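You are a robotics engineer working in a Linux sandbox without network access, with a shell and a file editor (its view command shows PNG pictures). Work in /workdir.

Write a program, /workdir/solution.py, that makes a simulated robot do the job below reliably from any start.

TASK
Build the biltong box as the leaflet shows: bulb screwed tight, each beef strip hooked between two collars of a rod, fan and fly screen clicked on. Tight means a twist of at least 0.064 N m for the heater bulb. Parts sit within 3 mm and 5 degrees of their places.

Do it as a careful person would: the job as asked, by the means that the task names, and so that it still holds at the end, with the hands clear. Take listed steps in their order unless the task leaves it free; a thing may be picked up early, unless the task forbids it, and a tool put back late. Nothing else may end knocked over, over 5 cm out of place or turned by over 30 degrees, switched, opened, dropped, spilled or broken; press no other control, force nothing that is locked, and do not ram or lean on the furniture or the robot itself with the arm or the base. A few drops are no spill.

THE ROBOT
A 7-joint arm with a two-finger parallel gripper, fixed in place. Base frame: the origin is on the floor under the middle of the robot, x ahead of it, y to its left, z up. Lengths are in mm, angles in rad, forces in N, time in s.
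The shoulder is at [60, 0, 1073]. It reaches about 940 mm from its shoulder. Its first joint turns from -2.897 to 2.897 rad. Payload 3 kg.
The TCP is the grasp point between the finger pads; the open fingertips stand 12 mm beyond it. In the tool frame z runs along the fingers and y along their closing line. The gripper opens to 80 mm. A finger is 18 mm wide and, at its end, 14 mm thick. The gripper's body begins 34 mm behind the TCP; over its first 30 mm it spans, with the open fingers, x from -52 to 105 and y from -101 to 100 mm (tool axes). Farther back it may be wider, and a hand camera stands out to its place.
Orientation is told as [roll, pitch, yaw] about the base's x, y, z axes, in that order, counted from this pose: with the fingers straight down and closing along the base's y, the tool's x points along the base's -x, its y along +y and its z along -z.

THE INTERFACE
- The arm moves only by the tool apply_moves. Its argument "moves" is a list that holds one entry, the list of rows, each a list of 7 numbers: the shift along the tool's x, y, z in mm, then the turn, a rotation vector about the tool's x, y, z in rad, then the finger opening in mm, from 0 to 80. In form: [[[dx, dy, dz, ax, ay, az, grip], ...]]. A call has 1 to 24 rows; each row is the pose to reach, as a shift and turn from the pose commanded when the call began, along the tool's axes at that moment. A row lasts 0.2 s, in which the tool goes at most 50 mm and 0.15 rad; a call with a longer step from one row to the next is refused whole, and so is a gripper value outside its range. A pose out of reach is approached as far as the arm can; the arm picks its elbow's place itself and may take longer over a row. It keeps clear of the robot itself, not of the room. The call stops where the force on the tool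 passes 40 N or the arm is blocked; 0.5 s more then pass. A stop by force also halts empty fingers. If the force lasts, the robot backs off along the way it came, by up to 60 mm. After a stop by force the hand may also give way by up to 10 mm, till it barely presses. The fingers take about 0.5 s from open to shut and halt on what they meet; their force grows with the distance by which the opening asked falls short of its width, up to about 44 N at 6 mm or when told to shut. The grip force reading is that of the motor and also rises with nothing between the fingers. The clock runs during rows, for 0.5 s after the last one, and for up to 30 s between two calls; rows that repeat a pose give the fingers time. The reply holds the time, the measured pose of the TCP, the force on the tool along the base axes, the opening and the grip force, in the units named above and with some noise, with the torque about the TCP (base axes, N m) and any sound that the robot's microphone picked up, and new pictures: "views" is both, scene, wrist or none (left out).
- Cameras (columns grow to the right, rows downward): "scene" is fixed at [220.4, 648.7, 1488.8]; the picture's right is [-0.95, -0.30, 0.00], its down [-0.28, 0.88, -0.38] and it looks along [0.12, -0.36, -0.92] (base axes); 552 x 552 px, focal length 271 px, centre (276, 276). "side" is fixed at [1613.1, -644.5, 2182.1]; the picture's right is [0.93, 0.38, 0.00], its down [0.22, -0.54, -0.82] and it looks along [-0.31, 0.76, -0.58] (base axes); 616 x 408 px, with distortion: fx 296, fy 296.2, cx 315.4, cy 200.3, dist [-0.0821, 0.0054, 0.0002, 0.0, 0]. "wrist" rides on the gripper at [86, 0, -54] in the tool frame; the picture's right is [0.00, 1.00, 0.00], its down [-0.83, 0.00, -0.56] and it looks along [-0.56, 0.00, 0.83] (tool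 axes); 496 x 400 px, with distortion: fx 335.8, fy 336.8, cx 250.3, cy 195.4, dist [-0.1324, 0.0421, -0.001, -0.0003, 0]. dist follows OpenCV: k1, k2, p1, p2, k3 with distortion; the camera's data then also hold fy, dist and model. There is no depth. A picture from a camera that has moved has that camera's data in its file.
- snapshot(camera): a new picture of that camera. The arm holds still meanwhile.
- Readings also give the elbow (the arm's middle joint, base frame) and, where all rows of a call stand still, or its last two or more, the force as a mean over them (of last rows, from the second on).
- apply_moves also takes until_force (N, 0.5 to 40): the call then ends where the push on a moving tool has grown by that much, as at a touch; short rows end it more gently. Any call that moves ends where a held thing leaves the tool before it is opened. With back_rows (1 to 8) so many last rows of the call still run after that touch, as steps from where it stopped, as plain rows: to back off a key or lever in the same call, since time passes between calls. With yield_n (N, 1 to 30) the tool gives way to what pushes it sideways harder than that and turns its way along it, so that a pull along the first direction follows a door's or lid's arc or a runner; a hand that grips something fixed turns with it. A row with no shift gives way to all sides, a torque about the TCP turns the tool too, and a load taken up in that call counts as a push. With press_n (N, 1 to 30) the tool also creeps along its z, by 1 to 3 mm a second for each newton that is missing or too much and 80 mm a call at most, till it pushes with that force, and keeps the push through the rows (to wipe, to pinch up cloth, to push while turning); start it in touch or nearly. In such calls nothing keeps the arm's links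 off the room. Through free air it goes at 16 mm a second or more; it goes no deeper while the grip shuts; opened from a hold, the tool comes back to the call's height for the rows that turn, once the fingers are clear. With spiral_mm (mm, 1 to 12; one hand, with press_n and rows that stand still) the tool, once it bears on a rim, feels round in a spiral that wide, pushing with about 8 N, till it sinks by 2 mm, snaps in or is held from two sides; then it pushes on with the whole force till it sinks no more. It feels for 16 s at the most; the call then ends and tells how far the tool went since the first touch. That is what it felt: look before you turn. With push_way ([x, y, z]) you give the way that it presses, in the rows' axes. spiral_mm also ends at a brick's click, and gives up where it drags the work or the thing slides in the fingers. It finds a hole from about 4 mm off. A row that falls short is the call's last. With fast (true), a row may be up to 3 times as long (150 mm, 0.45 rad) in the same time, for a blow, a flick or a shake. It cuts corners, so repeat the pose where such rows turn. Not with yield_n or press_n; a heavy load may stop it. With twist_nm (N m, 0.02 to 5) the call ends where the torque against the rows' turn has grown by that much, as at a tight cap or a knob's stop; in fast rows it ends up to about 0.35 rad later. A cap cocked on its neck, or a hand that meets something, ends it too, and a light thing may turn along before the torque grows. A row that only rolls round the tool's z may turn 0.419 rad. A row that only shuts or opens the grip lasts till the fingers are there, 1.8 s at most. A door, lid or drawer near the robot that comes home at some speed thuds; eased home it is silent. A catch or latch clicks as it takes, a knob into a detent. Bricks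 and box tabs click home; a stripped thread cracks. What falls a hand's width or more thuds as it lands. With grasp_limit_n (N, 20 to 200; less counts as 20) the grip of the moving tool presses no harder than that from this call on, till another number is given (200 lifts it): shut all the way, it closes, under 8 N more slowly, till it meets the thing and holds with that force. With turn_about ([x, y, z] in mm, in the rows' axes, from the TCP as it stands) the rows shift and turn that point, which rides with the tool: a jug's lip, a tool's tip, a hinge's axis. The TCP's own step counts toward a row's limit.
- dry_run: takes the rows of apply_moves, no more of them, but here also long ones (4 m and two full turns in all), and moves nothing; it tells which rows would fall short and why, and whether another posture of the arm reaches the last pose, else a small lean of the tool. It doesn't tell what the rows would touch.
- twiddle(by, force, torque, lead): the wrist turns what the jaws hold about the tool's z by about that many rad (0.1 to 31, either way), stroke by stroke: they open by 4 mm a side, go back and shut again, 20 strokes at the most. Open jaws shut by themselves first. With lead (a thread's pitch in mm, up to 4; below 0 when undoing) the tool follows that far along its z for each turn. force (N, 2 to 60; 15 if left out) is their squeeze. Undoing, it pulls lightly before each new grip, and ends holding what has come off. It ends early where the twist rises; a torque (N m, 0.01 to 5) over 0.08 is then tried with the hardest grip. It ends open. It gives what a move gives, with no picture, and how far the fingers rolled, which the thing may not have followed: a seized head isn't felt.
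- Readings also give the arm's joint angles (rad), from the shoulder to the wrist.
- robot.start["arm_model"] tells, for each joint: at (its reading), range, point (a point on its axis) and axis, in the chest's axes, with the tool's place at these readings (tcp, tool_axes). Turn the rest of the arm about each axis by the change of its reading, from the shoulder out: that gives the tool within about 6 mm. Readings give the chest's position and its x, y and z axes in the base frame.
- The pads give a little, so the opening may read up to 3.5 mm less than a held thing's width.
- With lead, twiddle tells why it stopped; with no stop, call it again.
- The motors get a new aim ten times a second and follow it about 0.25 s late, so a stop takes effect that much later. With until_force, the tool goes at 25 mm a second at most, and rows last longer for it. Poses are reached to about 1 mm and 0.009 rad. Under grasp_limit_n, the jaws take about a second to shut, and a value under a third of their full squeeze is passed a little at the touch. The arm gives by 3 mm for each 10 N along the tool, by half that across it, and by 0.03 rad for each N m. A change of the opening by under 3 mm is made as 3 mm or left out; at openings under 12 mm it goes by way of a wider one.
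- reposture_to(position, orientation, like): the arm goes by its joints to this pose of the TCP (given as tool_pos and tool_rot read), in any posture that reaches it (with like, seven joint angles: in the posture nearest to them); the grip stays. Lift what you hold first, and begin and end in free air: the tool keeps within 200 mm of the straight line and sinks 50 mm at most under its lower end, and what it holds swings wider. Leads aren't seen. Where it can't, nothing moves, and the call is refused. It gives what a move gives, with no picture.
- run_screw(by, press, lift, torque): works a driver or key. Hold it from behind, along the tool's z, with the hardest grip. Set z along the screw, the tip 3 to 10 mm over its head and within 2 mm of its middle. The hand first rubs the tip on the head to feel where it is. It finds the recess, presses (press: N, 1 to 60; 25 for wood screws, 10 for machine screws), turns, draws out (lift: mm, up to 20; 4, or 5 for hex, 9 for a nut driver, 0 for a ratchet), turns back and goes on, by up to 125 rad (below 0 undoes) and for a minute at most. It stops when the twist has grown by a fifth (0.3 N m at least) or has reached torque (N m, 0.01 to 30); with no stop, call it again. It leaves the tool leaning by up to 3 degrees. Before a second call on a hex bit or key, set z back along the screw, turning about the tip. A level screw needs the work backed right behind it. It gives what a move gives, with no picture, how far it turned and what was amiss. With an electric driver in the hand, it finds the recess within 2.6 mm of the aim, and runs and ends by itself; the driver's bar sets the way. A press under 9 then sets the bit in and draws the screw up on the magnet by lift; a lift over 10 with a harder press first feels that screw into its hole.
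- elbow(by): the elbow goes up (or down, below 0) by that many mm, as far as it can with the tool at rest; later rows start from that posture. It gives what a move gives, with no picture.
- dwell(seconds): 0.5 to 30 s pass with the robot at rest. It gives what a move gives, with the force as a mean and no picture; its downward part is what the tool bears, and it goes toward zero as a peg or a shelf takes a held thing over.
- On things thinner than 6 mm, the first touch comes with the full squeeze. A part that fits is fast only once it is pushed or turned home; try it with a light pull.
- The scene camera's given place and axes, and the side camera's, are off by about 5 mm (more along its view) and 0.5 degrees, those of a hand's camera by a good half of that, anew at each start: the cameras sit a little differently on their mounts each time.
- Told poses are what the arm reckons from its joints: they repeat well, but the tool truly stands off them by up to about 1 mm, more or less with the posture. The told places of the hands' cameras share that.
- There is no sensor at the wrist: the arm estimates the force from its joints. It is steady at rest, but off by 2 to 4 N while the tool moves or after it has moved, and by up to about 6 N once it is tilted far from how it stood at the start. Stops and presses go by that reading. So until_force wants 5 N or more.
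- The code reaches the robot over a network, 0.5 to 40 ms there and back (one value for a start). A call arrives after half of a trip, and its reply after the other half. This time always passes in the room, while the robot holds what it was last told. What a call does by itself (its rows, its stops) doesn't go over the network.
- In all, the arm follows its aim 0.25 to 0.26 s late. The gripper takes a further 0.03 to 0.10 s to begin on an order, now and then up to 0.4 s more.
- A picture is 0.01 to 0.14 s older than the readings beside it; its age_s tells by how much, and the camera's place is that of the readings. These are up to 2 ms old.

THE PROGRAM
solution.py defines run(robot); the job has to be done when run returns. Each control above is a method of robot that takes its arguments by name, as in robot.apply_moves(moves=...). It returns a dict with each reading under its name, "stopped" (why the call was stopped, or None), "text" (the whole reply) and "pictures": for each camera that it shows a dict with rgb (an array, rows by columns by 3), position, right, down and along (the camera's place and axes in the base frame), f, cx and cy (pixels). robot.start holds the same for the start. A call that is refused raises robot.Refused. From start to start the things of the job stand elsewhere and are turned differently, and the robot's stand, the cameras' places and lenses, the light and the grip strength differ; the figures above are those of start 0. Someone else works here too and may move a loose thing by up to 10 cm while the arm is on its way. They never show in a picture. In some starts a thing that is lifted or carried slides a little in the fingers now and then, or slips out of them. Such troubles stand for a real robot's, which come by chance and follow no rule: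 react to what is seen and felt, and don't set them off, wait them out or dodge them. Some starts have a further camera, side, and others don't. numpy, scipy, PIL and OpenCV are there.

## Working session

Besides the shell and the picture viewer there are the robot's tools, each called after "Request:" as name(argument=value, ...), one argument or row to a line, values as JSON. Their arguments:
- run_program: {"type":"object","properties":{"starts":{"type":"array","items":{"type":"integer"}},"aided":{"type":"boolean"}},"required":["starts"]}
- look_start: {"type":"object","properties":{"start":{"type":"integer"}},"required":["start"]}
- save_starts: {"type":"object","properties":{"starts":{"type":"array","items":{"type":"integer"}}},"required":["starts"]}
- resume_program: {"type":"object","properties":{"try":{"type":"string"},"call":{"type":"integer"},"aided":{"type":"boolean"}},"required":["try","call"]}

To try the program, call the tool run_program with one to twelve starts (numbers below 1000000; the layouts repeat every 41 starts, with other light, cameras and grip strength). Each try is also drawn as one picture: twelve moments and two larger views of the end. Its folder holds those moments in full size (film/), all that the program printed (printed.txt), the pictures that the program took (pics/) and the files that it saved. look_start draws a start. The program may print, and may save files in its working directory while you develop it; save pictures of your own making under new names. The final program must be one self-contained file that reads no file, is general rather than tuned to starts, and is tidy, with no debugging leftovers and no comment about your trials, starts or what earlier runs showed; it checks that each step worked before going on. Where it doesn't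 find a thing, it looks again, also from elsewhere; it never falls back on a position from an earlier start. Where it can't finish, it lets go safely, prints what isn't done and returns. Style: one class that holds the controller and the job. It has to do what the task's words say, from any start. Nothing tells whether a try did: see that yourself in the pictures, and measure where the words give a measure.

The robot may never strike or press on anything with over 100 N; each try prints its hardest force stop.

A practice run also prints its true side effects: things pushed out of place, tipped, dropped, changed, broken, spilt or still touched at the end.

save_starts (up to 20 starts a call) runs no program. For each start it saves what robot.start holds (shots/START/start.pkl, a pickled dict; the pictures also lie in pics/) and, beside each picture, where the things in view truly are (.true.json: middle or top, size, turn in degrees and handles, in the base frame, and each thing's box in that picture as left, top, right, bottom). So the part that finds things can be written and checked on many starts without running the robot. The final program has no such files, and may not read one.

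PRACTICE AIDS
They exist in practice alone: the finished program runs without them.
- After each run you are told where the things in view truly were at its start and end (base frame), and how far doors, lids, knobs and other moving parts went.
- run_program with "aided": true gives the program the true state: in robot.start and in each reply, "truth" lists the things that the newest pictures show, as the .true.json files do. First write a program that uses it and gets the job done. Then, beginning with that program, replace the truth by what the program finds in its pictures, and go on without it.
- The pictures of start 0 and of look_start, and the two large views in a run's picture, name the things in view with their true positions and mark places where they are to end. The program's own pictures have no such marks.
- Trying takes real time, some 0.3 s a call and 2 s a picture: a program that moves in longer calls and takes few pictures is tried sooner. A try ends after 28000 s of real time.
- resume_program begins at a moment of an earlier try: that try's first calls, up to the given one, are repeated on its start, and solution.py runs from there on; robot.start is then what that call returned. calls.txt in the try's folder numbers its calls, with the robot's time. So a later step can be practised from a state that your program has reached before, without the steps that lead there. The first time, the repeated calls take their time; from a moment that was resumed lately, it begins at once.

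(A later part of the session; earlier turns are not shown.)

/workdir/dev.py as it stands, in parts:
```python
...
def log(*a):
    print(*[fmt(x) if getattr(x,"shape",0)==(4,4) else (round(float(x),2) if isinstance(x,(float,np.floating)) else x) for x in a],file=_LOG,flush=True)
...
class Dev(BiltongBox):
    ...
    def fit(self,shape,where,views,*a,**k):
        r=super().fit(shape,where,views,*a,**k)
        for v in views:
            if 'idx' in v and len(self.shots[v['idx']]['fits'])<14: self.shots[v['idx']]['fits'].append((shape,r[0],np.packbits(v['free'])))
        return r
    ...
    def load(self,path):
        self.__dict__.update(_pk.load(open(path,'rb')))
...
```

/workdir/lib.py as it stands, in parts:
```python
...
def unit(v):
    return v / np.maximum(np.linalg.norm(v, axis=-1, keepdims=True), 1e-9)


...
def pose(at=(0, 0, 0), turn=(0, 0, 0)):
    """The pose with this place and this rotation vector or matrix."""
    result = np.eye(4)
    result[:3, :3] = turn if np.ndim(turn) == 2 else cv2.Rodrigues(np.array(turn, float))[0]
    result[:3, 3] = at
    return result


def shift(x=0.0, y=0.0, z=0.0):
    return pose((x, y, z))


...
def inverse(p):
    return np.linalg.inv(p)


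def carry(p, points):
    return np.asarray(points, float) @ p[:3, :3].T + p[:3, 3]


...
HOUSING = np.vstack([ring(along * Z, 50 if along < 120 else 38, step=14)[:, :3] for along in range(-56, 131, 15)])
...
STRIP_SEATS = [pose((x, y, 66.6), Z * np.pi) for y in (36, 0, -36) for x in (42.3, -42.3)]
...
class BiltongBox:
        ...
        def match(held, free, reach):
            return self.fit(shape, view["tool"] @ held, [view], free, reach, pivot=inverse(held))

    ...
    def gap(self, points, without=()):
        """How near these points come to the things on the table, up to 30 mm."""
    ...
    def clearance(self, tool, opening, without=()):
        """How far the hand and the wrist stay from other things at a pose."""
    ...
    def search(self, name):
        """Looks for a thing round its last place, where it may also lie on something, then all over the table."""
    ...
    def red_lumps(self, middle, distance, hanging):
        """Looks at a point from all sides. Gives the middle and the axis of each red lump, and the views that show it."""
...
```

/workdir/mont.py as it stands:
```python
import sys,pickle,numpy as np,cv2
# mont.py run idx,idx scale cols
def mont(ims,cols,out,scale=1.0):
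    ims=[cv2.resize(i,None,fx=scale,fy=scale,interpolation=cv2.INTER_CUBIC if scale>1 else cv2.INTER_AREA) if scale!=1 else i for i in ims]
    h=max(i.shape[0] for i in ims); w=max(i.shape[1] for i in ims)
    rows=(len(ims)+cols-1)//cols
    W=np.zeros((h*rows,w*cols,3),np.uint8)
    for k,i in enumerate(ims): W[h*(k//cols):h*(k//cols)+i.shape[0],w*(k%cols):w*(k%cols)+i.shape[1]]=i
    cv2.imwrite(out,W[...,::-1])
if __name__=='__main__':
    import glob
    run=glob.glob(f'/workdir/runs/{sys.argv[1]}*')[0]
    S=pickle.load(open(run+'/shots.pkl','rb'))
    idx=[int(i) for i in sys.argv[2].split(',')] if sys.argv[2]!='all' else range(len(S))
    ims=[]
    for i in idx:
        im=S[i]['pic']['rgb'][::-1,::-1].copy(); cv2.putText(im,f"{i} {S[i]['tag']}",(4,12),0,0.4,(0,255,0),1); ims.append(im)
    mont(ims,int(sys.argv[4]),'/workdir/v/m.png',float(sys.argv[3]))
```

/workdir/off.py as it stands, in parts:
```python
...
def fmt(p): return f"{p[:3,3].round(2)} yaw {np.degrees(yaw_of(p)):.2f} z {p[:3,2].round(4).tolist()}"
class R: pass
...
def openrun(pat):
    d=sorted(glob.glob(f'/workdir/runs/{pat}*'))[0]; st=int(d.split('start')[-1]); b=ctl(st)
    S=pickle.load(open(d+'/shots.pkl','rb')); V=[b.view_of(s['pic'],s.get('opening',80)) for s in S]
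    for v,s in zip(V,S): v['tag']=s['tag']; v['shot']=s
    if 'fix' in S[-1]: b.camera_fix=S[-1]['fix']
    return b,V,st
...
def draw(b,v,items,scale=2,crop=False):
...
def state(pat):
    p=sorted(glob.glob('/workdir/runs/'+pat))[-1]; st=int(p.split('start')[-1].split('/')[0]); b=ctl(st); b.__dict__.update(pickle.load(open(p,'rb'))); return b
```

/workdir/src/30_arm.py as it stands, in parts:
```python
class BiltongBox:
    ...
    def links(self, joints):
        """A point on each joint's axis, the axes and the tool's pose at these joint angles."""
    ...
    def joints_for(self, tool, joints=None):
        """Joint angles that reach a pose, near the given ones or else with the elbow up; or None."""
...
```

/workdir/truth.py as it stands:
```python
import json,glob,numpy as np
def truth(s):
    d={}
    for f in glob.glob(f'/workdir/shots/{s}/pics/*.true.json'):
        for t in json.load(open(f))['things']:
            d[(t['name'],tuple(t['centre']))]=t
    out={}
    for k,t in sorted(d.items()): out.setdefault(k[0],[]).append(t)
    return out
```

```bash
cd /workdir && ./S 050 15,44,45,48,49,50,51,52,53 | grep -E "==|<|HELD|FOUND" | cut -c1-700
```

```text
== 050_start15
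  plate@218 SHOVE frame 34.03[20.73, -21.06, 0.0]0.00 c0 E39 c13 <164 p21 missed plate 0.0> c16 c15 E31 g32 E34 seat0.1 g33 HELD(0.12,0.97,5.86,0.1)p28 seat-1.3 sits0.76(-0,0,1)p30
  rod0@338 c2 g33 SHOVE cradle 33.53[0.0, 42.0, 0.0]-4.00 HELD(0.54,0.59,2.7,2.08)p47 seat-0.3 sits0.83(-0,1,-1)p49
  rod2@392 c3 g33 E37 HELD(0.66,0.62,-1.79,0.33)p56 seat0.1 sits0.79(1,-0,-1)p57
  strip0@423 c22 g22 HELD(0.61,0.62,-0.75,2.47)p60 HELD(0.61,0.62,-0.24,2.59)p61 hung0.0 sits0.44(0,0,-0)p62
  strip3@516 c3 g21 HELD(0.61,0.62,4.34,-10.21)p75 hung2.7 sits0.64(0,2,1)p77
  strip5@579 c2 g22 HELD(0.44,0.71,2.81,0.08)p85 hung0.5 sits0.64(0,1,1)p87
  fan@673 c0 g32 <638 p96 NOTE row 4: the held thing left the tool> <638 p96 TROUBLE the fan the fan slipped out of the fingers> c0 c0 g33 seat1.3 sits0.71(0,0,1)p103
  fanclick@692 touch1.6 <691 p104 NOTE None heard: snap> pushed0.6/21N
  screenclick@731 touch1.0 <730 p109 NOTE None heard: snap> pushed-0.2/13N
== 050_start44
  plate@184 c7 g42 <158 p21 NOTE row 4: the held thing left the tool> <158 p21 TROUBLE the drip plate the plate slipped out of the fingers> c8 g42 seat-1.4 sits0.76(1,-0,0)p26
  strip4@509 c3 g22 HELD(0.49,0.51,4.11,-10.24)p74 HELD(0.51,0.56,4.05,-9.3)p75 hung-0.5 sits0.42(-1,0,-0)p76
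  strip5@540 c3 g22 HELD(0.32,0.58,2.84,2.24)p80 hung0.2 sits0.4(-0,0,1)p81
  fanclick@631 touch1.7 <630 p94 NOTE None heard: snap> pushed0.6/18N
  screen@672 c1 <637 p95 missed screen row 14: the force on the tool changed by as much as was asked; the comm> c2 c1 g43 seat0.5 sits0.85(0,0,1)p102
  screenclick@692 touch1.1 <691 p103 NOTE None heard: snap> pushed-0.3/23N
== 050_start45
  rod0@321 c2 g28 SHOVE cradle 37.25[0.0, 42.0, 0.0]0.00 HELD(0.52,0.66,3.56,0.13)p46 seat-0.1 sits0.83(0,0,-1)p47
  rod1@346 c2 g28 HELD(0.53,0.7,2.36,2.46)p49 seat-3.0 sits0.82(-1,-0,-1)p51
  rod2@372 c8 g29 HELD(0.53,0.68,2.96,2.07)p53 seat0.4 sits0.77(-0,0,-1)p55
  strip1@443 E32 c22 g22 HELD(0.63,0.64,4.44,-10.07)p64 hung0.0 sits0.62(0,2,1)p65
  strip2@476 c7 E69 g24 HELD(0.54,0.64,0.14,3.74)p68 HELD(0.51,0.64,0.19,3.72)p69 hung-0.0 sits0.62(1,2,1)p70
  strip4@543 c7 E59 g23 HELD(0.52,0.63,-0.19,3.25)p78 HELD(0.54,0.67,-0.15,3.62)p79 hung0.3 sits0.62(1,1,1)p80
  fanclick@671 touch1.6 <670 p98 NOTE None heard: snap> pushed0.4/20N
  screenclick@713 touch0.7 <712 p103 NOTE None heard: snap> pushed-0.5/18N
== 050_start48
  plate@262 c34 g30 <160 p21 NOTE row 3: the held thing left the tool> <160 p21 TROUBLE the drip plate the plate slipped out of the fingers> c31 <171 p23 missed plate 0.0> c41 <190 p28 TROUBLE the drip plate there is no room to take hold of the plate> SHOVE frame 34.31[-21.61, 0.25, 0.0]-16.04 c0 E41 c10 g30 <211 p30 NOTE row 4: the held thing left the tool> <211 p30 TROUBLE the drip plate the plate slipped out of the fingers> c19 g29 seat-0.5 g29 seat7.4 seat6.6 seat-1.0 sits0.85(-1,-1,0)p38
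  rod0@382 c2 E54 g29 HELD(0.54,0.52,11.77,-1.77)p55 HELD(0.54,0.52,-1.73,0.0)p56 seat-0.3 sits0.84(0,-0,-0)p57
  strip0@462 c22 g21 HELD(0.38,0.44,0.14,3.6)p68 HELD(0.37,0.44,0.15,3.58)p69 hung0.4 sits0.53(-1,1,-0)p70
  lid@694 c1 g29 <662 p101 NOTE row 7: the held thing left the tool heard: thud> <662 p101 TROUBLE the lid the lid slipped out of the fingers> c1 c1 g30 seat3.1 sits0.71(-1,0,-0)p108
  fanclick@736 touch1.8 <735 p113 NOTE None heard: snap> pushed0.4/22N
  screen@760 c0 g30 HELD(0.54,0.79,3.16,-0.57)p116 <755 p116 NOTE row 5: the force on the tool changed by as much as was asked; the commanded pose> seat-1.8 sits0.92(-1,0,0)p117
== 050_start49
  bulb@85 c5 <58 p13 NOTE row 14: the arm was blocked the forearm leant on something, up to 15 N | stops s> <58 p13 missed bulb row 14: the arm was blocked> c10 g21 seat0.9 sits0.85(-0,-0,-1)p18
  plate@199 E30 c15 g36 HELD(0.34,0.37,0.07,0.86)p23 HELD(0.4,0.39,-0.09,0.6)p24 seat-0.0 g36 seat-1.2 sits0.86(-0,-0,0)p27
  rod0@306 c4 g35 HELD(0.48,0.49,-2.38,0.55)p42 seat-0.5 sits0.83(-0,-0,-0)p44
  rod1@330 c9 g36 HELD(0.24,0.55,-1.97,-0.41)p47 seat1.2 sits0.76(1,0,-1)p48
  rod2@354 c36 g36 HELD(0.59,0.59,-1.68,1.06)p51 seat-0.6 sits0.74(1,-1,-1)p52
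  strip0@426 c22 g19 HELD(0.34,0.52,3.98,-6.34)p55 HELD(0.48,0.51,-0.53,2.76)p56 hung-4.6 <383 p56 TROUBLE strip 1 the hook did not catch> HELD(0.43,0.48,-2.78,9.37)p57 hung-4.2 c22 g22 HELD(0.48,0.51,4.12,-8.79)p60 hung-0.5 sits0.44(0,-0,-0)p62
  strip1@457 c22 g22 HELD(0.49,0.54,4.13,-9.17)p65 hung-0.4 sits0.64(0,0,0)p67
  strip2@488 c3 g20 HELD(0.51,0.53,4.25,-10.49)p70 HELD(0.48,0.53,3.59,-7.69)p71 hung-0.2 sits0.63(1,1,-0)p72
  strip3@521 c3 g20 HELD(0.45,0.53,4.28,-9.19)p75 E30 hung-0.1 sits0.66(1,-0,-0)p77
  strip4@552 c3 g22 HELD(0.48,0.52,4.28,-9.66)p80 HELD(0.48,0.52,4.3,-8.94)p81 hung0.5 sits0.69(0,1,-0)p82
  fanclick@678 touch1.6 <677 p100 NOTE None heard: snap | stops so far: 1> pushed0.1/19N
  screenclick@718 touch0.8 <717 p105 NOTE None heard: snap | stops so far: 1> pushed-0.6/16N
== 050_start50
  rod0@293 c2 g33 HELD(0.47,0.59,2.36,1.24)p41 HELD(0.48,0.55,0.62,2.61)p42 seat-0.2 sits0.79(-0,1,-1)p43
  rod1@317 c2 g33 SHOVE cradle 27.64[0.0, 21.0, 0.0]-0.00 HELD(0.47,0.65,2.49,1.88)p45 seat-2.8 sits0.72(-1,0,-1)p47
  strip1@543 c22 g21 <387 p58 NOTE row 13: the held thing left the tool heard: thud> <387 p58 TROUBLE strip 2 the hook slipped out of the fingers> FOUND3v0.83[585.84,242.85,792.45]up0.83p72 g19 LAY61.78 E96 E118 E31 E63 E35 E31 FOUND5v0.88[180.38,379.63,770.12]up0.03p83 BY31.25 E46 g22 HELD(0.19,0.47,2.1,0.55)p84 hung-0.8 E137 c22 g21 hung0.3 sits0.73(-0,2,1)p89
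  strip2@574 c4 g21 HELD(0.34,0.61,2.31,0.67)p92 hung0.4 sits0.6(0,1,0)p94
  strip3@605 c3 g21 HELD(0.58,0.61,4.12,-10.96)p97 hung0.1 sits0.78(-0,2,0)p99
  lid@759 c1 g32 HELD(0.06,0.43,4.92,0.22)p116 seat6.0 seat6.0 seat5.7 seat5.8 <719 p116 TROUBLE the lid the lid did not go into its seat> HELD(0.03,0.52,3.93,1.0)p117 c1 g33 seat1.0 sits0.76(-1,-1,-1)p124
  fanclick@800 touch1.8 <799 p129 NOTE None heard: snap> pushed0.5/19N
  screenclick@839 touch1.0 <838 p134 NOTE None heard: snap> pushed-0.4/17N
== 050_start51
  rod0@311 c16 E78 g24 SHOVE cradle 24.45[-0.0, 0.0, 0.0]4.00 HELD(0.29,0.6,-1.76,-0.71)p42 seat2.4 sits0.73(-1,-1,-1)p44
  strip0@390 c22 g25 HELD(0.56,0.58,0.06,2.79)p55 HELD(0.57,0.58,0.21,2.93)p56 hung-0.0 sits0.55(-1,1,-0)p57
  strip1@421 c22 g24 HELD(0.53,0.58,0.27,3.33)p60 HELD(0.52,0.61,0.2,3.13)p61 hung-0.2 sits0.69(-1,1,1)p62
  strip2@452 c3 g24 HELD(0.56,0.59,0.08,2.61)p65 HELD(0.56,0.59,0.09,2.75)p66 hung-0.1 sits0.62(-0,1,-0)p67
  strip3@483 c3 g25 HELD(0.57,0.57,0.38,2.74)p70 HELD(0.56,0.57,0.39,2.85)p71 hung0.3 sits0.71(-1,1,1)p72
  strip4@514 c3 g24 HELD(0.48,0.58,0.2,2.99)p75 HELD(0.48,0.58,0.09,3.96)p76 hung-0.2 sits0.64(-0,1,-0)p77
  strip5@546 c3 g25 HELD(0.53,0.58,0.3,2.49)p80 E37 HELD(0.47,0.51,0.34,3.38)p81 hung0.1 sits0.73(-1,1,0)p82
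  fanclick@643 touch1.4 <642 p95 NOTE None heard: snap> pushed0.5/20N
  screen@670 c0 g25 HELD(0.79,0.82,1.72,-0.74)p98 seat5.0 seat2.0 sits0.89(-1,-0,1)p99
  screenclick@687 touch0.9 <686 p100 NOTE None heard: snap> pushed-0.5/18N
== 050_start52
  rod0@320 c2 g41 SHOVE cradle 33.73[0.0, 42.0, 0.0]0.00 HELD(0.64,0.62,-1.77,-0.21)p45 seat-0.3 sits0.84(0,-0,-1)p47
  rod1@344 c2 g40 HELD(0.68,0.71,-1.96,0.18)p49 seat-0.2 sits0.84(1,-0,-1)p51
  rod2@368 c6 g41 HELD(0.69,0.66,-1.63,0.09)p53 seat-0.4 sits0.74(0,1,-1)p55
  fan@627 c7 g40 HELD(0.2,1.0,2.68,1.6)p96 seat1.8 sits0.86(1,-1,1)p97
  fanclick@646 touch1.7 <645 p98 NOTE None heard: snap> pushed0.4/22N
  screenclick@687 touch1.2 <686 p103 NOTE None heard: snap> pushed-0.2/18N
== 050_start53
  plate@234 c20 g40 <151 p21 NOTE row 4: the held thing left the tool> <151 p21 TROUBLE the drip plate the plate slipped out of the fingers> c20 g39 E32 HELD(0.5,0.87,2.79,-1.24)p24 seat0.1 g40 seat7.6 seat6.3 seat6.2 seat6.6 <199 p27 TROUBLE the drip plate the plate did not go into its seat> c19 g40 seat-0.9 sits0.87(-0,-1,-0)p33
  strip0@463 c21 g23 HELD(0.43,0.51,-0.33,3.32)p67 HELD(0.43,0.52,-0.33,3.3)p68 hung-0.3 sits0.51(-1,1,-0)p69
  strip2@525 c2 g23 HELD(0.49,0.51,0.83,2.6)p77 HELD(0.52,0.51,0.91,2.59)p78 hung-0.2 sits0.64(-0,1,-0)p79
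  strip3@556 c2 g21 HELD(0.19,0.57,1.05,3.02)p82 hung0.5 sits0.72(0,1,1)p84
  fanclick@715 touch1.8 <714 p107 NOTE None heard: snap> pushed0.4/20N
  screen@758 c6 <722 p108 missed screen 0.0> c6 c0 g40 seat1.4 sits0.92(-1,-1,2)p115
  screenclick@773 touch1.1 <772 p116 NOTE None heard: snap> pushed-0.3/12N
```

```bash
cd /workdir && python3 - <<'E'
import pickle,cv2,numpy as np
from mont import mont
ims=[]
for run,idx in (('050_start18',[115,119,120,121,122,123]),('050_start46',[83,87,88,89,90,91])):
    S=pickle.load(open(f'runs/{run}/shots.pkl','rb'))
    for i in idx:
        im=S[i]['pic']['rgb'][::-1,::-1].copy(); cv2.putText(im,f"{run[-2:]} {i}",(4,12),0,0.4,(0,255,0),1); ims.append(im)
mont(ims,3,'v/m.png',0.9)
E
grep -n -E "HIT|TROUBLE|lay |draw |leant|ELBOW" runs/050_start47/log.txt | sed -n 1,60p | cut -c1-250 | tail -42
```

```text
9:[17 p4] ELBOW 30.08
11:[26 p6] ELBOW 30.8
13:[35 p8] ELBOW 42.71
86:[158 p22] ELBOW 33.81
206:[409 p60] TROUBLE strip 2 the hook slipped out of the fingers
215:[439 p69] ELBOW 33.69
216:[450 p72] ELBOW 38.42
217:[455 p73] ELBOW 30.75
219:[459 p74] draw [665.69 316.44 763.53] yaw 140.00 z [-0.3116, 0.2614, -0.9135] [616.19 266.94 763.53] yaw 140.00 z [-0.3116, 0.2614, -0.9135]
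220:[461 p74] ELBOW 48.41
222:[494 p83] ELBOW 39.14
227:[507 p85] lay 41.63 [174.89 466.98 768.  ] [ 0.33 -0.94  0.  ]
228:[510 p85] TROUBLE strip 2 the arm was held up: it fell short
229:[513 p85] ELBOW 125.1
230:[521 p85] ELBOW 152.38
239:[547 p93] ELBOW 32.12
240:[553 p94] ELBOW 40.39
241:[567 p98] ELBOW 47.43
243:[571 p99] draw [617.26 272.16 761.49] yaw -100.00 z [0.0, 0.0, -1.0] [590.47 207.49 761.49] yaw -100.00 z [0.0, 0.0, -1.0]
244:[573 p99] HIT [618.7 272.9 788.9] yaw -99.79 z [0.0051, 0.0062, -1.0] [0.656, 0.663, -0.202, 1.92, 0.236, 0.576, -1.1] [274.9, 145.0, 1271.9] [0.5 0.2 0.6]
245:[574 p99] NOTE stopped in row 4: the arm was blocked (forearm on something outside); the commanded pose is now the measured one the forearm leant on something, up to 46 N | hardest press of base, trunk or arm so far: 45 N | stops so far: 1
246:[574 p99] HIT [621.3 274.4 789.7] yaw -99.90 z [0.0142, 0.0117, -0.9998] [0.653, 0.663, -0.197, 1.918, 0.236, 0.564, -1.101] [274.9, 143.9, 1272.0] [0.2 1.  0.6]
247:[575 p99] HIT [593.9 208.9 763.1] yaw -99.79 z [0.0109, 0.0103, -0.9999] [0.564, 0.621, -0.171, 2.1, 0.257, 0.424, -1.208] [279.1, 122.1, 1282.9] [-0.7  0.3  0.9]
248:[575 p99] drawn z 23.1 F [-0.7  0.3  0.9] T [ 0.45 -0.09  0.29] op 0.0 28.9 q3 -0.17  the forearm leant on something, up to 17 N | hardest press of base, trunk or arm so far: 45 N | stops so far: 1
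249:[593 p104] ELBOW 51.6
250:[607 p108] ELBOW 48.28
252:[615 p109] NOTE stopped in row 4: the arm was blocked (forearm on something outside); the commanded pose is now the measured one the forearm leant on something, up to 46 N | hardest press of base, trunk or arm so far: 45 N | stops so far: 2
253:[615 p109] HIT [620.4 268.3 782.1] yaw -87.30 z [0.0095, -0.159, -0.9872] [0.7, 0.703, -0.237, 1.862, 0.014, 0.661, -1.117] [276.0, 156.2, 1261.9] [-0.4 -0.9  1.9]
255:[615 p109] TROUBLE strip 2 the fallen strip could not be picked up
256:[616 p109] HIT [621.2 269.  990.5] yaw -87.30 z [0.0075, -0.1591, -0.9872] [0.712, 0.346, -0.251, 1.819, -0.072, 1.054, -1.108] [211.1, 103.2, 1343.1] [-1.   0.2 -0.2]
257:[618 p109] ELBOW 41.1
265:[644 p117] ELBOW 33.88
266:[650 p118] ELBOW 39.73
267:[664 p122] ELBOW 48.22
269:[668 p123] draw [617.33 272.05 762.04] yaw -60.00 z [0.0696, -0.1205, -0.9903] [590.54 207.38 762.04] yaw -60.00 z [0.0696, -0.1205, -0.9903]
275:[713 p134] lay 41.67 [174.4  467.14 768.  ] [ 0.33 -0.94  0.  ]
276:[716 p134] TROUBLE strip 2 the arm was held up: it fell short
277:[719 p134] ELBOW 184.2
289:[778 p149] lay 41.68 [174.9  467.17 768.  ] [ 0.33 -0.94  0.  ]
290:[781 p149] TROUBLE strip 2 the arm was held up: it fell short
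291:[784 p149] ELBOW 180.36
```

View /workdir/v/m.png

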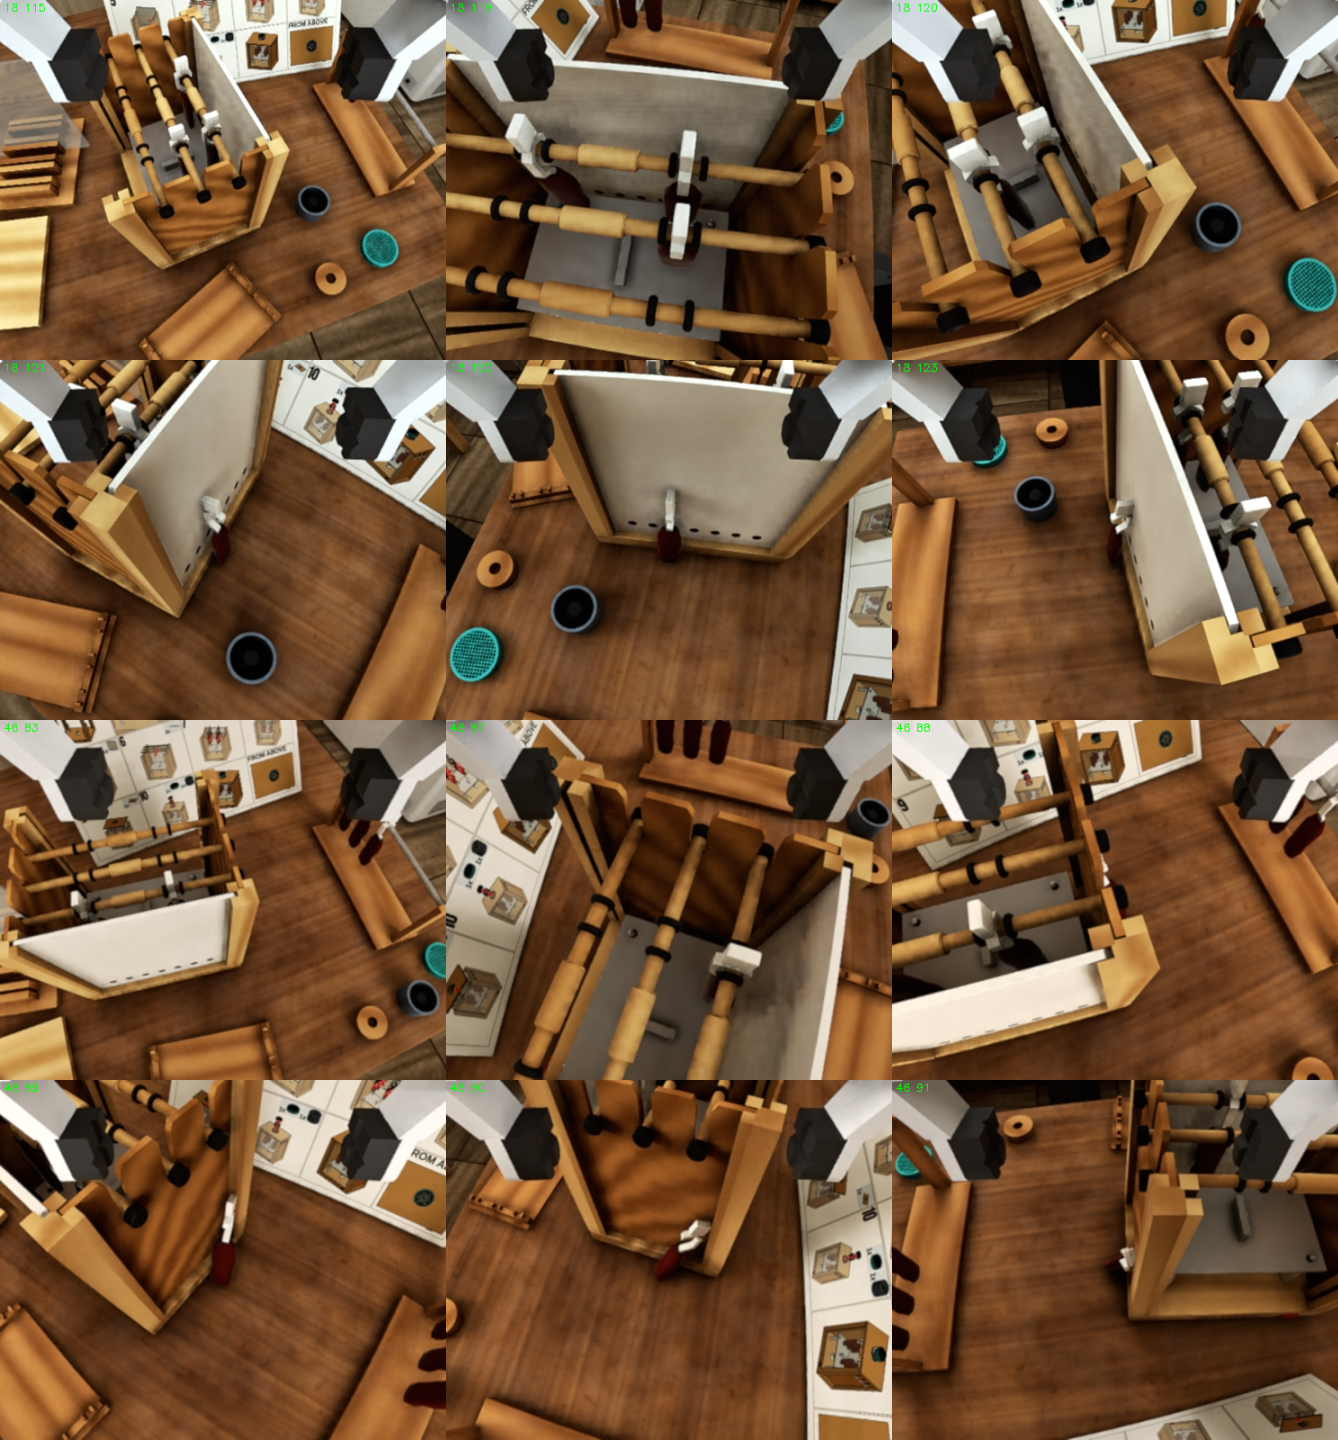

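```bash
cd /workdir && ls runs/050_start47 | head -20; sed -n 505,514p runs/050_start47/calls.txt | cut -c1-400; python3 - <<'E'
from off import *
b=state('050_start47/state_strip0*')
print(b.joint_range.T, b.shoulder)
for k,v in b.place.items(): print(k,fmt(v))
E
```

```text
calls.txt
film
film.png
log.txt
pics
printed.txt
shots.pkl
solution.py
state_bulb_73.pkl
state_panel0_232.pkl
state_panel1_258.pkl
state_panel2_287.pkl
state_plate_187.pkl
state_reach_190.pkl
state_rod0_313.pkl
state_rod1_339.pkl
state_rod2_364.pkl
state_strip0_394.pkl
state_survey_48.pkl
state_tight_143.pkl
505 1034.5 s apply_moves
506 1035.5 s apply_moves
507 1035.5 s snapshot
508 1041.5 s apply_moves
509 1045.7 s apply_moves
510 1047.1 s apply_moves
511 1049.3 s apply_moves
512 1054.2 s apply_moves
513 1056.8 s apply_moves
514 1060.4 s apply_moves
[[-2.86 -1.73 -2.86  0.1  -2.86 -0.58 -3.65]
 [ 2.86  1.73  2.86  3.04  2.86  3.12  2.08]] [  59.9   -0.2 1072.8]
frame [539.11 471.33 740.67] yaw -45.34 z [0.0, 0.0, 1.0]
holder [466.53 210.99 740.  ] yaw 0.00 z [0.0, 0.0, 1.0]
rack [384.88 693.63 740.03] yaw -93.05 z [-0.0001, 0.0003, 1.0]
cradle [374.51 355.88 740.  ] yaw 116.47 z [0.0, 0.0, 1.0]
stand [742.19 196.92 740.  ] yaw 46.31 z [0.0, 0.0, 1.0]
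lid [200.35 560.85 740.  ] yaw 109.27 z [0.0, 0.0, 1.0]
fan [563.2  120.06 740.  ] yaw 0.00 z [0.0, 0.0, 1.0]
screen [620.71  49.12 740.  ] yaw 0.00 z [0.0, 0.0, 1.0]
```

```bash
cd /workdir && cat > t32.py <<'E'
from off import *
import re
def parts(b,q):
    points,axes,tool=b.links(np.array(q))
    housing = carry(pose(points[5], np.c_[axes[4], np.cross(axes[5], axes[4]), axes[5]]), HOUSING)
    outer = housing[::3][(housing[::3] - points[5]) @ axes[5] > 40]
    return points,axes,tool,np.vstack([housing, outer - 40 * axes[4], outer - 80 * axes[4]])
b=state('050_start47/state_strip0*')
for q in ([0.656, 0.663, -0.202, 1.92, 0.236, 0.576, -1.1],[0.7, 0.703, -0.237, 1.862, 0.014, 0.661, -1.117]):
    p,a,t,h=parts(b,q); print(fmt(t),'gap actual',b.gap(h),{k:round(b.gap(h,b.place.keys()-{k}),1) for k in b.place})
    q2=b.joints_for(t); print(q2, b.gap(parts(b,q2)[3]), b.clearance(t,0))
    print(p[5],a[4],a[5])
    f=b.place['frame']; W=pose(p[5], np.c_[a[4], np.cross(a[5], a[4]), a[5]])
    for c in ((110,-80,224),(110,80,224),(88,-58,224),(111,-36,198),(111,0,198),(111,36,198)): print(c,carry(inverse(W)@f,c))
E
python3 t32.py; grep -h -B1 -A1 "leant" runs/050_start49/log.txt | cut -c1-260
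```

```text
[618.78 272.32 788.51] yaw -99.92 z [0.0028, 0.006, -1.0] gap actual 4.505746976913793 {'frame': np.float64(4.5), 'holder': 30.0, 'rack': 30.0, 'cradle': 30.0, 'stand': 30.0, 'lid': 30.0, 'fan': 30.0, 'screen': 30.0}
[ 0.45  0.65  0.    1.93  0.01  0.56 -0.95] 15.493298104858354 10.493298104858354
[534.   245.34 995.15] [ 0.52  0.16 -0.84] [-0.29  0.96  0.  ]
(110, -80, 224) [ 53.91 -25.92  79.85]
(110, 80, 224) [ 131.97 -144.29  153.99]
(88, -58, 224) [ 59.13 -33.62 109.54]
(111, -36, 198) [ 97.37 -44.61  99.23]
(111, 0, 198) [114.93 -71.24 115.91]
(111, 36, 198) [132.5  -97.87 132.59]
[620.58 268.59 781.88] yaw -87.30 z [0.0097, -0.159, -0.9872] gap actual 3.2574490597318406 {'frame': np.float64(3.3), 'holder': 30.0, 'rack': 30.0, 'cradle': 30.0, 'stand': 30.0, 'lid': 30.0, 'fan': 30.0, 'screen': 30.0}
[ 0.52  0.69 -0.05  1.86 -0.18  0.67 -0.99] 11.677422184048194 6.6774221840481935
[541.29 259.76 992.24] [ 0.55  0.17 -0.82] [-0.48  0.87 -0.14]
(110, -80, 224) [ 45.4  -33.71  61.95]
(110, 80, 224) [ 126.25 -165.    104.7 ]
(88, -58, 224) [ 50.67 -48.54  88.79]
(111, -36, 198) [ 89.24 -55.59  76.5 ]
(111, 0, 198) [107.43 -85.13  86.12]
(111, 36, 198) [ 125.62 -114.67   95.74]
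[56 p13] bulb 1.0 [516.96 136.   740.  ] yaw 0.00 z [0.0, 0.0, 1.0]
[58 p13] NOTE stopped in row 14: the arm was blocked; the commanded pose is now the measured one the forearm leant on something, up to 15 N | stops so far: 1
[58 p13] HIT [516.5 135.8 793.9] yaw -179.89 z [0.1405, 0.0023, -0.9901] [0.569, 0.372, -0.216, 2.532, 0.243, 0.115, 0.131] [229.9, 87.1, 1338.0] [ 0.2 -0.8 -2.8]
```

```bash
cd /workdir && python3 - <<'E'
import glob,re,numpy as np,collections
D=collections.defaultdict(list)
for f in glob.glob('runs/050*/log.txt'):
    last=-99
    for l in open(f):
        m=re.match(r'\[(\d+) p-?\d+\] (\w+) (\S+)',l)
        if not m: continue
        n=int(m[1])
        if m[2]=='ELBOW': last=n
        if m[2]=='took': D[m[3]].append(('*' if n-last<10 else '')+re.search(r'q3 (\S+)',l)[1])
for k,v in D.items(): print(k,' '.join(v[:40]))
E
grep -c ELBOW runs/050*/log.txt
```

```text
bulb *-0.01 -0.26 *0.01 *-0.05 -0.22 -0.28 *0.0 *-0.01 -0.01 0.03 -0.25 -0.14
plate 0.12 -0.02 -0.14 0.11 0.12 *0.08 -0.08 -0.13 -0.08 0.03 -0.04 0.07 0.31 0.07 0.07 0.09 -0.19 -0.19 0.11 0.17 -0.08 0.13 -0.0 -0.12 0.12 0.11 0.12 -0.04 0.03
end 0.05 0.17 0.3 *0.08 -0.01 0.15 0.27 0.3 -0.0 0.01 0.34 0.26 0.18 *0.08 -0.02 0.1 0.25 *0.1 0.07 0.06 0.12 *0.02 0.1 0.16
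white 0.0 -0.21 0.17 0.2 *0.02 0.49 0.09 0.19 0.3 -0.09 0.21 0.08 *0.01 0.3
rod 0.05 0.06 -0.06 0.08 0.07 -0.09 -0.01 *0.01 0.08 *-0.04 -0.02 -0.01 -0.06 -0.13 -0.03 0.02 -0.02 -0.06 *0.01 0.01 -0.32 *-0.01 0.01 -0.38 -0.02 -0.02 0.01 -0.05 0.01 -0.13 -0.03 0.23 0.58 *-0.0 0.03 0.01
hook -0.03 -0.04 -0.04 0.05 0.14 0.22 -0.28 -0.22 *0.01 *-0.03 -0.12 0.05 0.13 0.22 *0.03 0.16 -0.22 -0.2 -0.13 -0.15 -0.04 0.04 0.35 0.11 *0.06 0.14 *0.04 0.13 -0.19 -0.15 *-0.17 0.08 0.12 0.18 0.23 0.27 0.12 0.17 0.23 *0.02
clear 0.24 0.24 *0.0 *0.55 0.04 0.25 0.25 *0.09 *0.06
lid 0.36 0.16 0.0 0.22 0.29 0.35 0.18 0.38 0.41 0.3 0.24
fan 0.03 -0.12 -0.12 *-0.03 -0.07 0.02 -0.12 0.07 -0.05 -0.06
screen 0.12 -0.17 -0.16 -0.02 -0.02 -0.18 0.01 -0.06 -0.12
strip -0.05 *-0.23 -0.32 -0.25
runs/050_start15/log.txt:12
runs/050_start18/log.txt:19
runs/050_start44/log.txt:10
runs/050_start45/log.txt:10
runs/050_start46/log.txt:50
runs/050_start47/log.txt:22
runs/050_start48/log.txt:10
runs/050_start49/log.txt:11
runs/050_start50/log.txt:14
runs/050_start51/log.txt:13
runs/050_start52/log.txt:6
runs/050_start53/log.txt:4
```

```bash
cd /workdir && cat > t33.py <<'E'
from off import *
import sys
def lumps(b,views,middle,hanging):
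    it=iter(views); b.look=lambda *a:[next(it)] if True else []
    return b.red_lumps(middle,300,hanging)
ims=[]
for run,idx,mid,index,st in (('050_start46',range(87,92),(765,25,790),2,'strip1'),('050_start18',range(119,124),(468,462,797),3,'strip2')):
    b,V,_=openrun(run); s=state(run+'/state_'+st+'*'); b.place=s.place
    hanging=[b.place['frame']@x for x in STRIP_SEATS[:index]]
    L=lumps(b,[V[i] for i in idx],np.array(mid,float),hanging)
    for c,a,vs in L[:3]: print(c,a,len(vs))
    c,axis,views=L[0]
    rng=np.random.default_rng(0); R=[]
    for k in range(120):
        up=unit(axis*np.sign(axis[2])+rng.normal(0,.15,3)); side=unit(np.cross(up,(0.01,1,0.02)))
        g=pose(c+rng.normal(0,3,3),np.c_[side,np.cross(up,side),up])@pose(-66*Z,Z*rng.uniform(0,6.3))
        R.append(b.fit(b.shapes['strip'],g,views,(6,6,8,.2,.2,.3),14,pivot=shift(z=80)))
    R.sort(key=lambda r:-r[1])
    for w,q in R[:6]: print(round(q,2),carry(w,29*Z),carry(w,141*Z),w[:3,0])
    for i in list(idx)[2:]: ims.append(draw(b,V[i],[(b.shapes['strip'],R[0][0])],4,420))
mont(ims,3,'v/m.png')
E
python3 t33.py
```

```text
[ 743.63 -201.76  793.34] [-0.    0.31  0.95] 4
[ 742.73 -198.79  803.14] [ 0.1  -0.37 -0.92] 3
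[ 780.54 -203.59  788.37] [ 0.06 -0.37 -0.93] 3
0.86 [ 744.47 -202.71  769.14] [ 742.56 -200.5   881.11] [ 0.99 -0.13  0.02]
0.85 [ 744.55 -202.86  769.02] [ 742.62 -200.47  880.98] [ 0.99 -0.1   0.02]
0.84 [ 744.7  -202.91  768.95] [ 742.45 -200.65  880.9 ] [ 0.99 -0.13  0.02]
0.8 [ 743.79 -202.89  768.92] [ 743.3  -199.93  880.88] [ 1.   -0.01  0.  ]
0.77 [ 743.79 -202.73  769.04] [ 743.   -200.03  881.01] [1.   0.   0.01]
0.75 [ 743.94 -203.59  768.06] [ 742.71 -198.25  879.92] [-1.    0.   -0.01]
[469.66 460.66 774.25] [-0.03 -0.07 -1.  ] 3
[468.67 461.03 776.16] [-0.08  0.07 -0.99] 2
0.58 [471.84 459.1  741.15] [462.77 466.38 852.55] [ 0.62  0.79 -0.  ]
0.58 [471.71 458.83 741.22] [462.72 466.48 852.6 ] [ 0.62  0.78 -0.  ]
0.57 [471.66 458.85 741.17] [462.9  466.31 852.58] [ 0.62  0.78 -0.  ]
0.56 [472.55 460.08 740.92] [462.17 467.33 852.2 ] [ 0.54  0.84 -0.  ]
0.56 [472.1  459.46 740.17] [462.98 466.83 851.56] [ 0.6  0.8 -0. ]
0.55 [471.59 459.42 740.42] [464.45 465.05 852.05] [ 0.59  0.81 -0.  ]
```

View /workdir/v/m.png

```text
read_image /workdir/v/m.png failed: ret.returncode=1, ret.stderr=b'convert: the picture is 5952x3200 pixels; each side may be at most 4096\n'
```

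```bash
cd /workdir && sed -i "s/hanging=\[b.place\['frame'\]@x for x in STRIP_SEATS\[:index\]\]/hanging=[b.place['frame']@x for x in STRIP_SEATS[:index]]+[b.place['stand']@p for p in b.pegs[index+1:]]/; s/4,420))/4,420)[:420,:420])/" t33.py && python3 t33.py
```

```text
[761.05  21.77 770.29] [ 0.35 -0.01  0.94] 3
[762.7   25.38 774.93] [-0.1   0.16 -0.98] 2
[688.78  51.56 841.52] [ 0.02 -0.   -1.  ] 1
0.62 [752.41  23.46 741.38] [788.64  33.29 846.91] [ 0.24 -0.97  0.01]
0.53 [752.41  23.14 741.16] [788.68  33.38 846.63] [-0.25  0.97 -0.01]
0.51 [752.4   22.99 741.08] [788.66  33.38 846.53] [-0.25  0.97 -0.01]
0.51 [749.94  21.7  741.55] [789.41  35.16 845.5 ] [ 0.11 -0.99  0.09]
0.51 [753.55  23.62 741.58] [788.63  32.77 847.55] [ 0.3  -0.95 -0.02]
0.47 [751.08  23.36 742.31] [788.53  31.87 847.52] [-0.1   0.99 -0.05]
[469.66 460.66 774.25] [-0.03 -0.07 -1.  ] 3
[468.67 461.03 776.16] [-0.08  0.07 -0.99] 2
0.58 [471.84 459.1  741.15] [462.77 466.38 852.55] [ 0.62  0.79 -0.  ]
0.58 [471.71 458.83 741.22] [462.72 466.48 852.6 ] [ 0.62  0.78 -0.  ]
0.57 [471.66 458.85 741.17] [462.9  466.31 852.58] [ 0.62  0.78 -0.  ]
0.56 [472.55 460.08 740.92] [462.17 467.33 852.2 ] [ 0.54  0.84 -0.  ]
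0.56 [472.1  459.46 740.17] [462.98 466.83 851.56] [ 0.6  0.8 -0. ]
0.55 [471.59 459.42 740.42] [464.45 465.05 852.05] [ 0.59  0.81 -0.  ]
```

View /workdir/v/m.png

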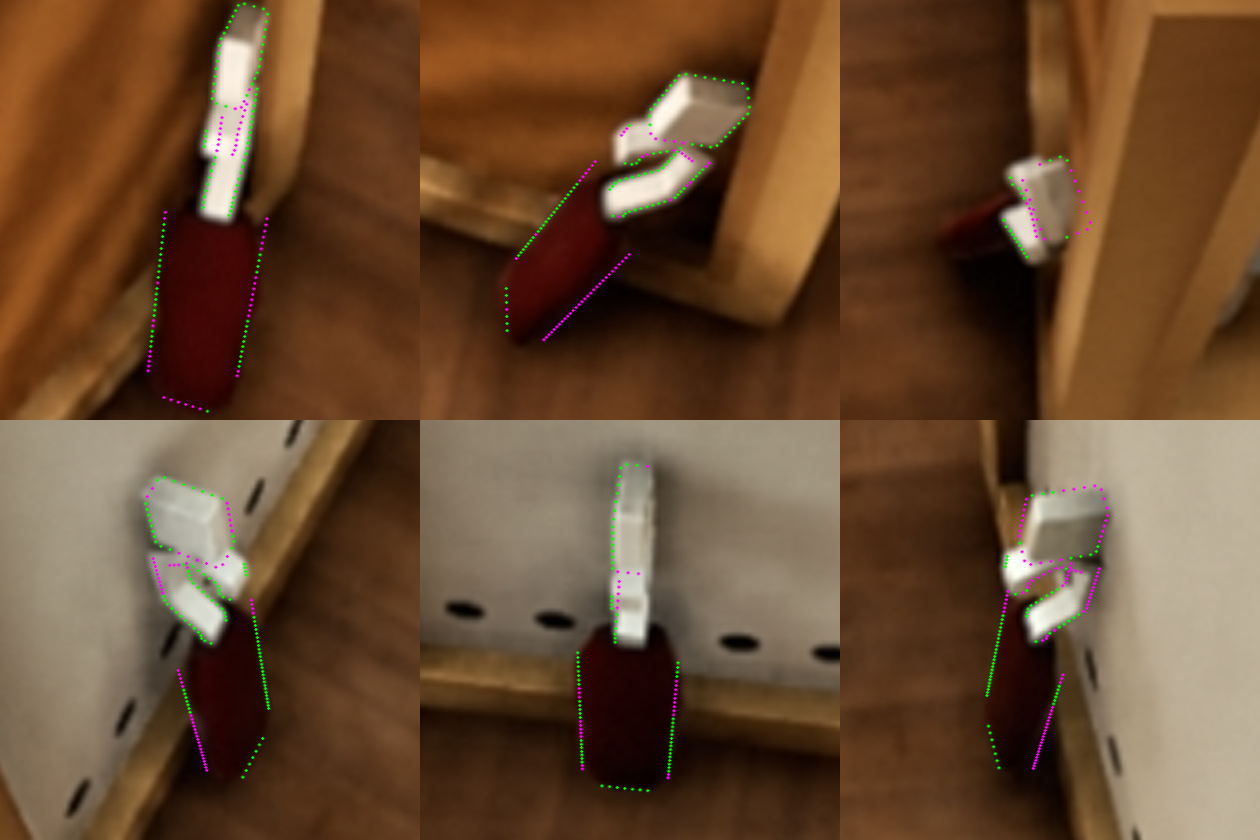

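```bash
cd /workdir && awk -F'[][ ]' '$2>1085' runs/050_start18/log.txt | grep -v -E "\] (strip|ELBOW|stand) " | cut -c1-170 | head -48; echo; grep -n -E "TROUBLE|by tab|hung|took|draw " runs/050_start46/log.txt | awk -F'[][ ]' '$2>600' | cut -c1-170
```

```text
[1115 p231] by tab 144.59 [ -0.    -5.64 141.49] yaw -90.00 z [0.0, 0.6428, -0.766]
[1120 p231] took hook z 110.8 F [0.6 0.2 1.9] T [-0.02  0.01  0.2 ] op 5.2 31.9 q3 0.29  stops so far: 2, the hardest at 51 N
[1122 p231] unhook [ 0.  15.  11.5] yaw 0.00 z [0.0, 0.0, 1.0] z 122.1 F [ 2.7 -1.7  0.7] T [-0.06  0.26  0.05] op 4.6 31.2 q3 0.3 stopped in row 4: the force on the stop
[1126 p231] NOTE None heard: thud | stops so far: 2, the hardest at 51 N
[1129 p232] held hook 0.37 0.63 12.02 9.25
[1129 p232] TRUE hook [-4.37  0.43 -4.87]
[1134 p232] hung -5.6 z 150.8 F [ 0.7 -1.5  2.6] T [-0.02  0.12  0.24] op 4.6 30.8 q3 0.16  stops so far: 2, the hardest at 51 N
[1137 p232] TROUBLE strip 4 the hook did not catch
[1142 p233] held hook 0.61 0.63 -0.55 -0.23
[1142 p233] TRUE hook [-4.52 -0.12 -4.95]
[1147 p233] hung -5.64 z 150.7 F [0.3 0.9 2.5] T [-0.24 -0.04  0.35] op 4.6 30.9 q3 0.19 stopped in row 10: the force on th stops so far: 2, the hardest at 51 N
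[1154 p234] hook 0.85 [648.32 311.31 740.02] yaw 45.16 z [0.0095, -0.0079, 0.9999]
[1154 p234] hook 0.66 [649.87 308.92 739.98] yaw -134.73 z [-0.0, 0.0076, 1.0]
[1154 p234] chose hook 0.59 [  0.   0. 147.] yaw 180.00 z [0.0, 0.0, -1.0]
[1158 p235] hook 0.79 [648.43 312.15 739.83] yaw 45.53 z [0.0135, -0.0163, 0.9998]
[1162 p235] took hook z 146.9 F [0.5 1.2 2.3] T [-0.1   0.04  0.29] op 12.8 21.6 q3 -0.11  stops so far: 2, the hardest at 51 N
[1168 p236] held hook 0.58 0.59 3.52 -6.23
[1168 p236] TRUE hook [ 0.3  -0.29 -1.32]
[1168 p236] frame 0.45 [415.02 535.25 739.87] yaw -127.56 z [0.0, 0.0, 1.0]
[1171 p237] held hook 0.53 0.54 -1.02 3.15
[1171 p237] TRUE hook [-0.35 -0.5  -0.68]
[1174 p238] held hook 0.52 0.54 -0.11 2.65
[1174 p238] TRUE hook [ 0.47  0.05 -0.05]
[1174 p238] frame 0.34 [398.03 548.23 740.  ] yaw 48.56 z [0.0, 0.0, 1.0]
[1177 p239] held hook 0.57 0.57 -0.73 2.18
[1177 p239] TRUE hook [ 0.59  0.   -1.12]
[1181 p240] held hook 0.58 0.57 -1.48 6.75
[1181 p240] TRUE hook [-0.11  0.16 -0.96]
[1184 p241] held hook 0.57 0.57 -0.75 2.8
[1184 p241] TRUE hook [ 0.64  0.22 -1.16]
[1187 p242] held hook 0.57 0.57 0.08 2.78
[1187 p242] TRUE hook [ 0.25 -0.59 -1.  ]
[1190 p243] held hook 0.57 0.57 -0.54 2.06
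[1190 p243] TRUE hook [ 0.11  0.32 -0.21]
[1193 p244] held hook 0.44 0.47 -0.08 2.58
[1193 p244] TRUE hook [ 0.73  0.31 -0.89]
[1196 p245] held hook 0.57 0.59 -0.94 2.95
[1196 p245] TRUE hook [ 0.61 -0.38 -0.38]
[1196 p245] frame 0.36 [402.67 536.39 740.  ] yaw 49.02 z [0.0, 0.0, 1.0]
[1196 p245] frame 0.46 [-111.16  920.64  740.  ] yaw 135.15 z [0.0, 0.0, 1.0]
[1199 p246] held hook 0.56 0.57 0.5 3.15
[1199 p246] TRUE hook [ 0.47  0.21 -0.94]
[1202 p247] held hook 0.57 0.57 -0.63 2.5
[1202 p247] TRUE hook [ 0.79 -0.09 -0.87]
[1205 p248] held hook 0.57 0.57 0.03 2.78
[1205 p248] TRUE hook [ 0.47  0.06 -0.26]
[1208 p249] held hook 0.56 0.57 -0.1 2.47
[1208 p249] TRUE hook [ 0.5   0.4  -0.24]

289:[630 p111] TROUBLE strip 3 the fallen strip is out of reach
320:[783 p155] draw [ 719.8  -150.89  774.6 ] yaw 100.00 z [0.0706, -0.4006, -0.9135] [ 704.49 -113.94  774.6 ] yaw 100.00 z [0.0706, -0.4006, -0.9135]
344:[927 p195] draw [ 668.97 -156.93  760.72] yaw 80.00 z [-0.0706, -0.4006, -0.9135] [ 668.97 -116.93  760.72] yaw 80.00 z [-0.0706, -0.4006, -0.9135]
370:[1075 p235] draw [ 683.64 -156.12  763.38] yaw 80.00 z [-0.0479, -0.2714, -0.9613] [ 634.15 -106.62  763.38] yaw 80.00 z [-0.0479, -0.2714, -0.9613]
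376:[1117 p245] by tab 4.01 [  0.   4. 145.] yaw -90.00 z [0.0, 0.0, -1.0]
378:[1124 p245] took hook z 145.1 F [-1.9 -1.6 -0.3] T [ 0.19 -0.27  0.13] op 5.0 22.7 q3 -0.03  
381:[1137 p246] hung -6.64 z 138.0 F [-0.9 -0.7 -0.3] T [ 0.08 -0.26 -0.02] op 5.0 22.3 q3 -0.05  
382:[1140 p246] TROUBLE strip 3 the hook did not catch
385:[1150 p247] hung -6.94 z 137.7 F [-0.8 -0.8 -0.3] T [ 0.01 -0.18  0.02] op 5.0 22.6 q3 -0.05  
418:[1306 p291] draw [ 705.79 -133.92  776.31] yaw 100.00 z [0.0706, -0.4006, -0.9135] [ 734.08 -105.64  776.31] yaw 100.00 z [0.0706, -0.4006, -0.9135]
442:[1450 p331] TROUBLE strip 3 the fallen strip is out of reach
474:[1604 p375] TROUBLE strip 3 the strip was not found
```

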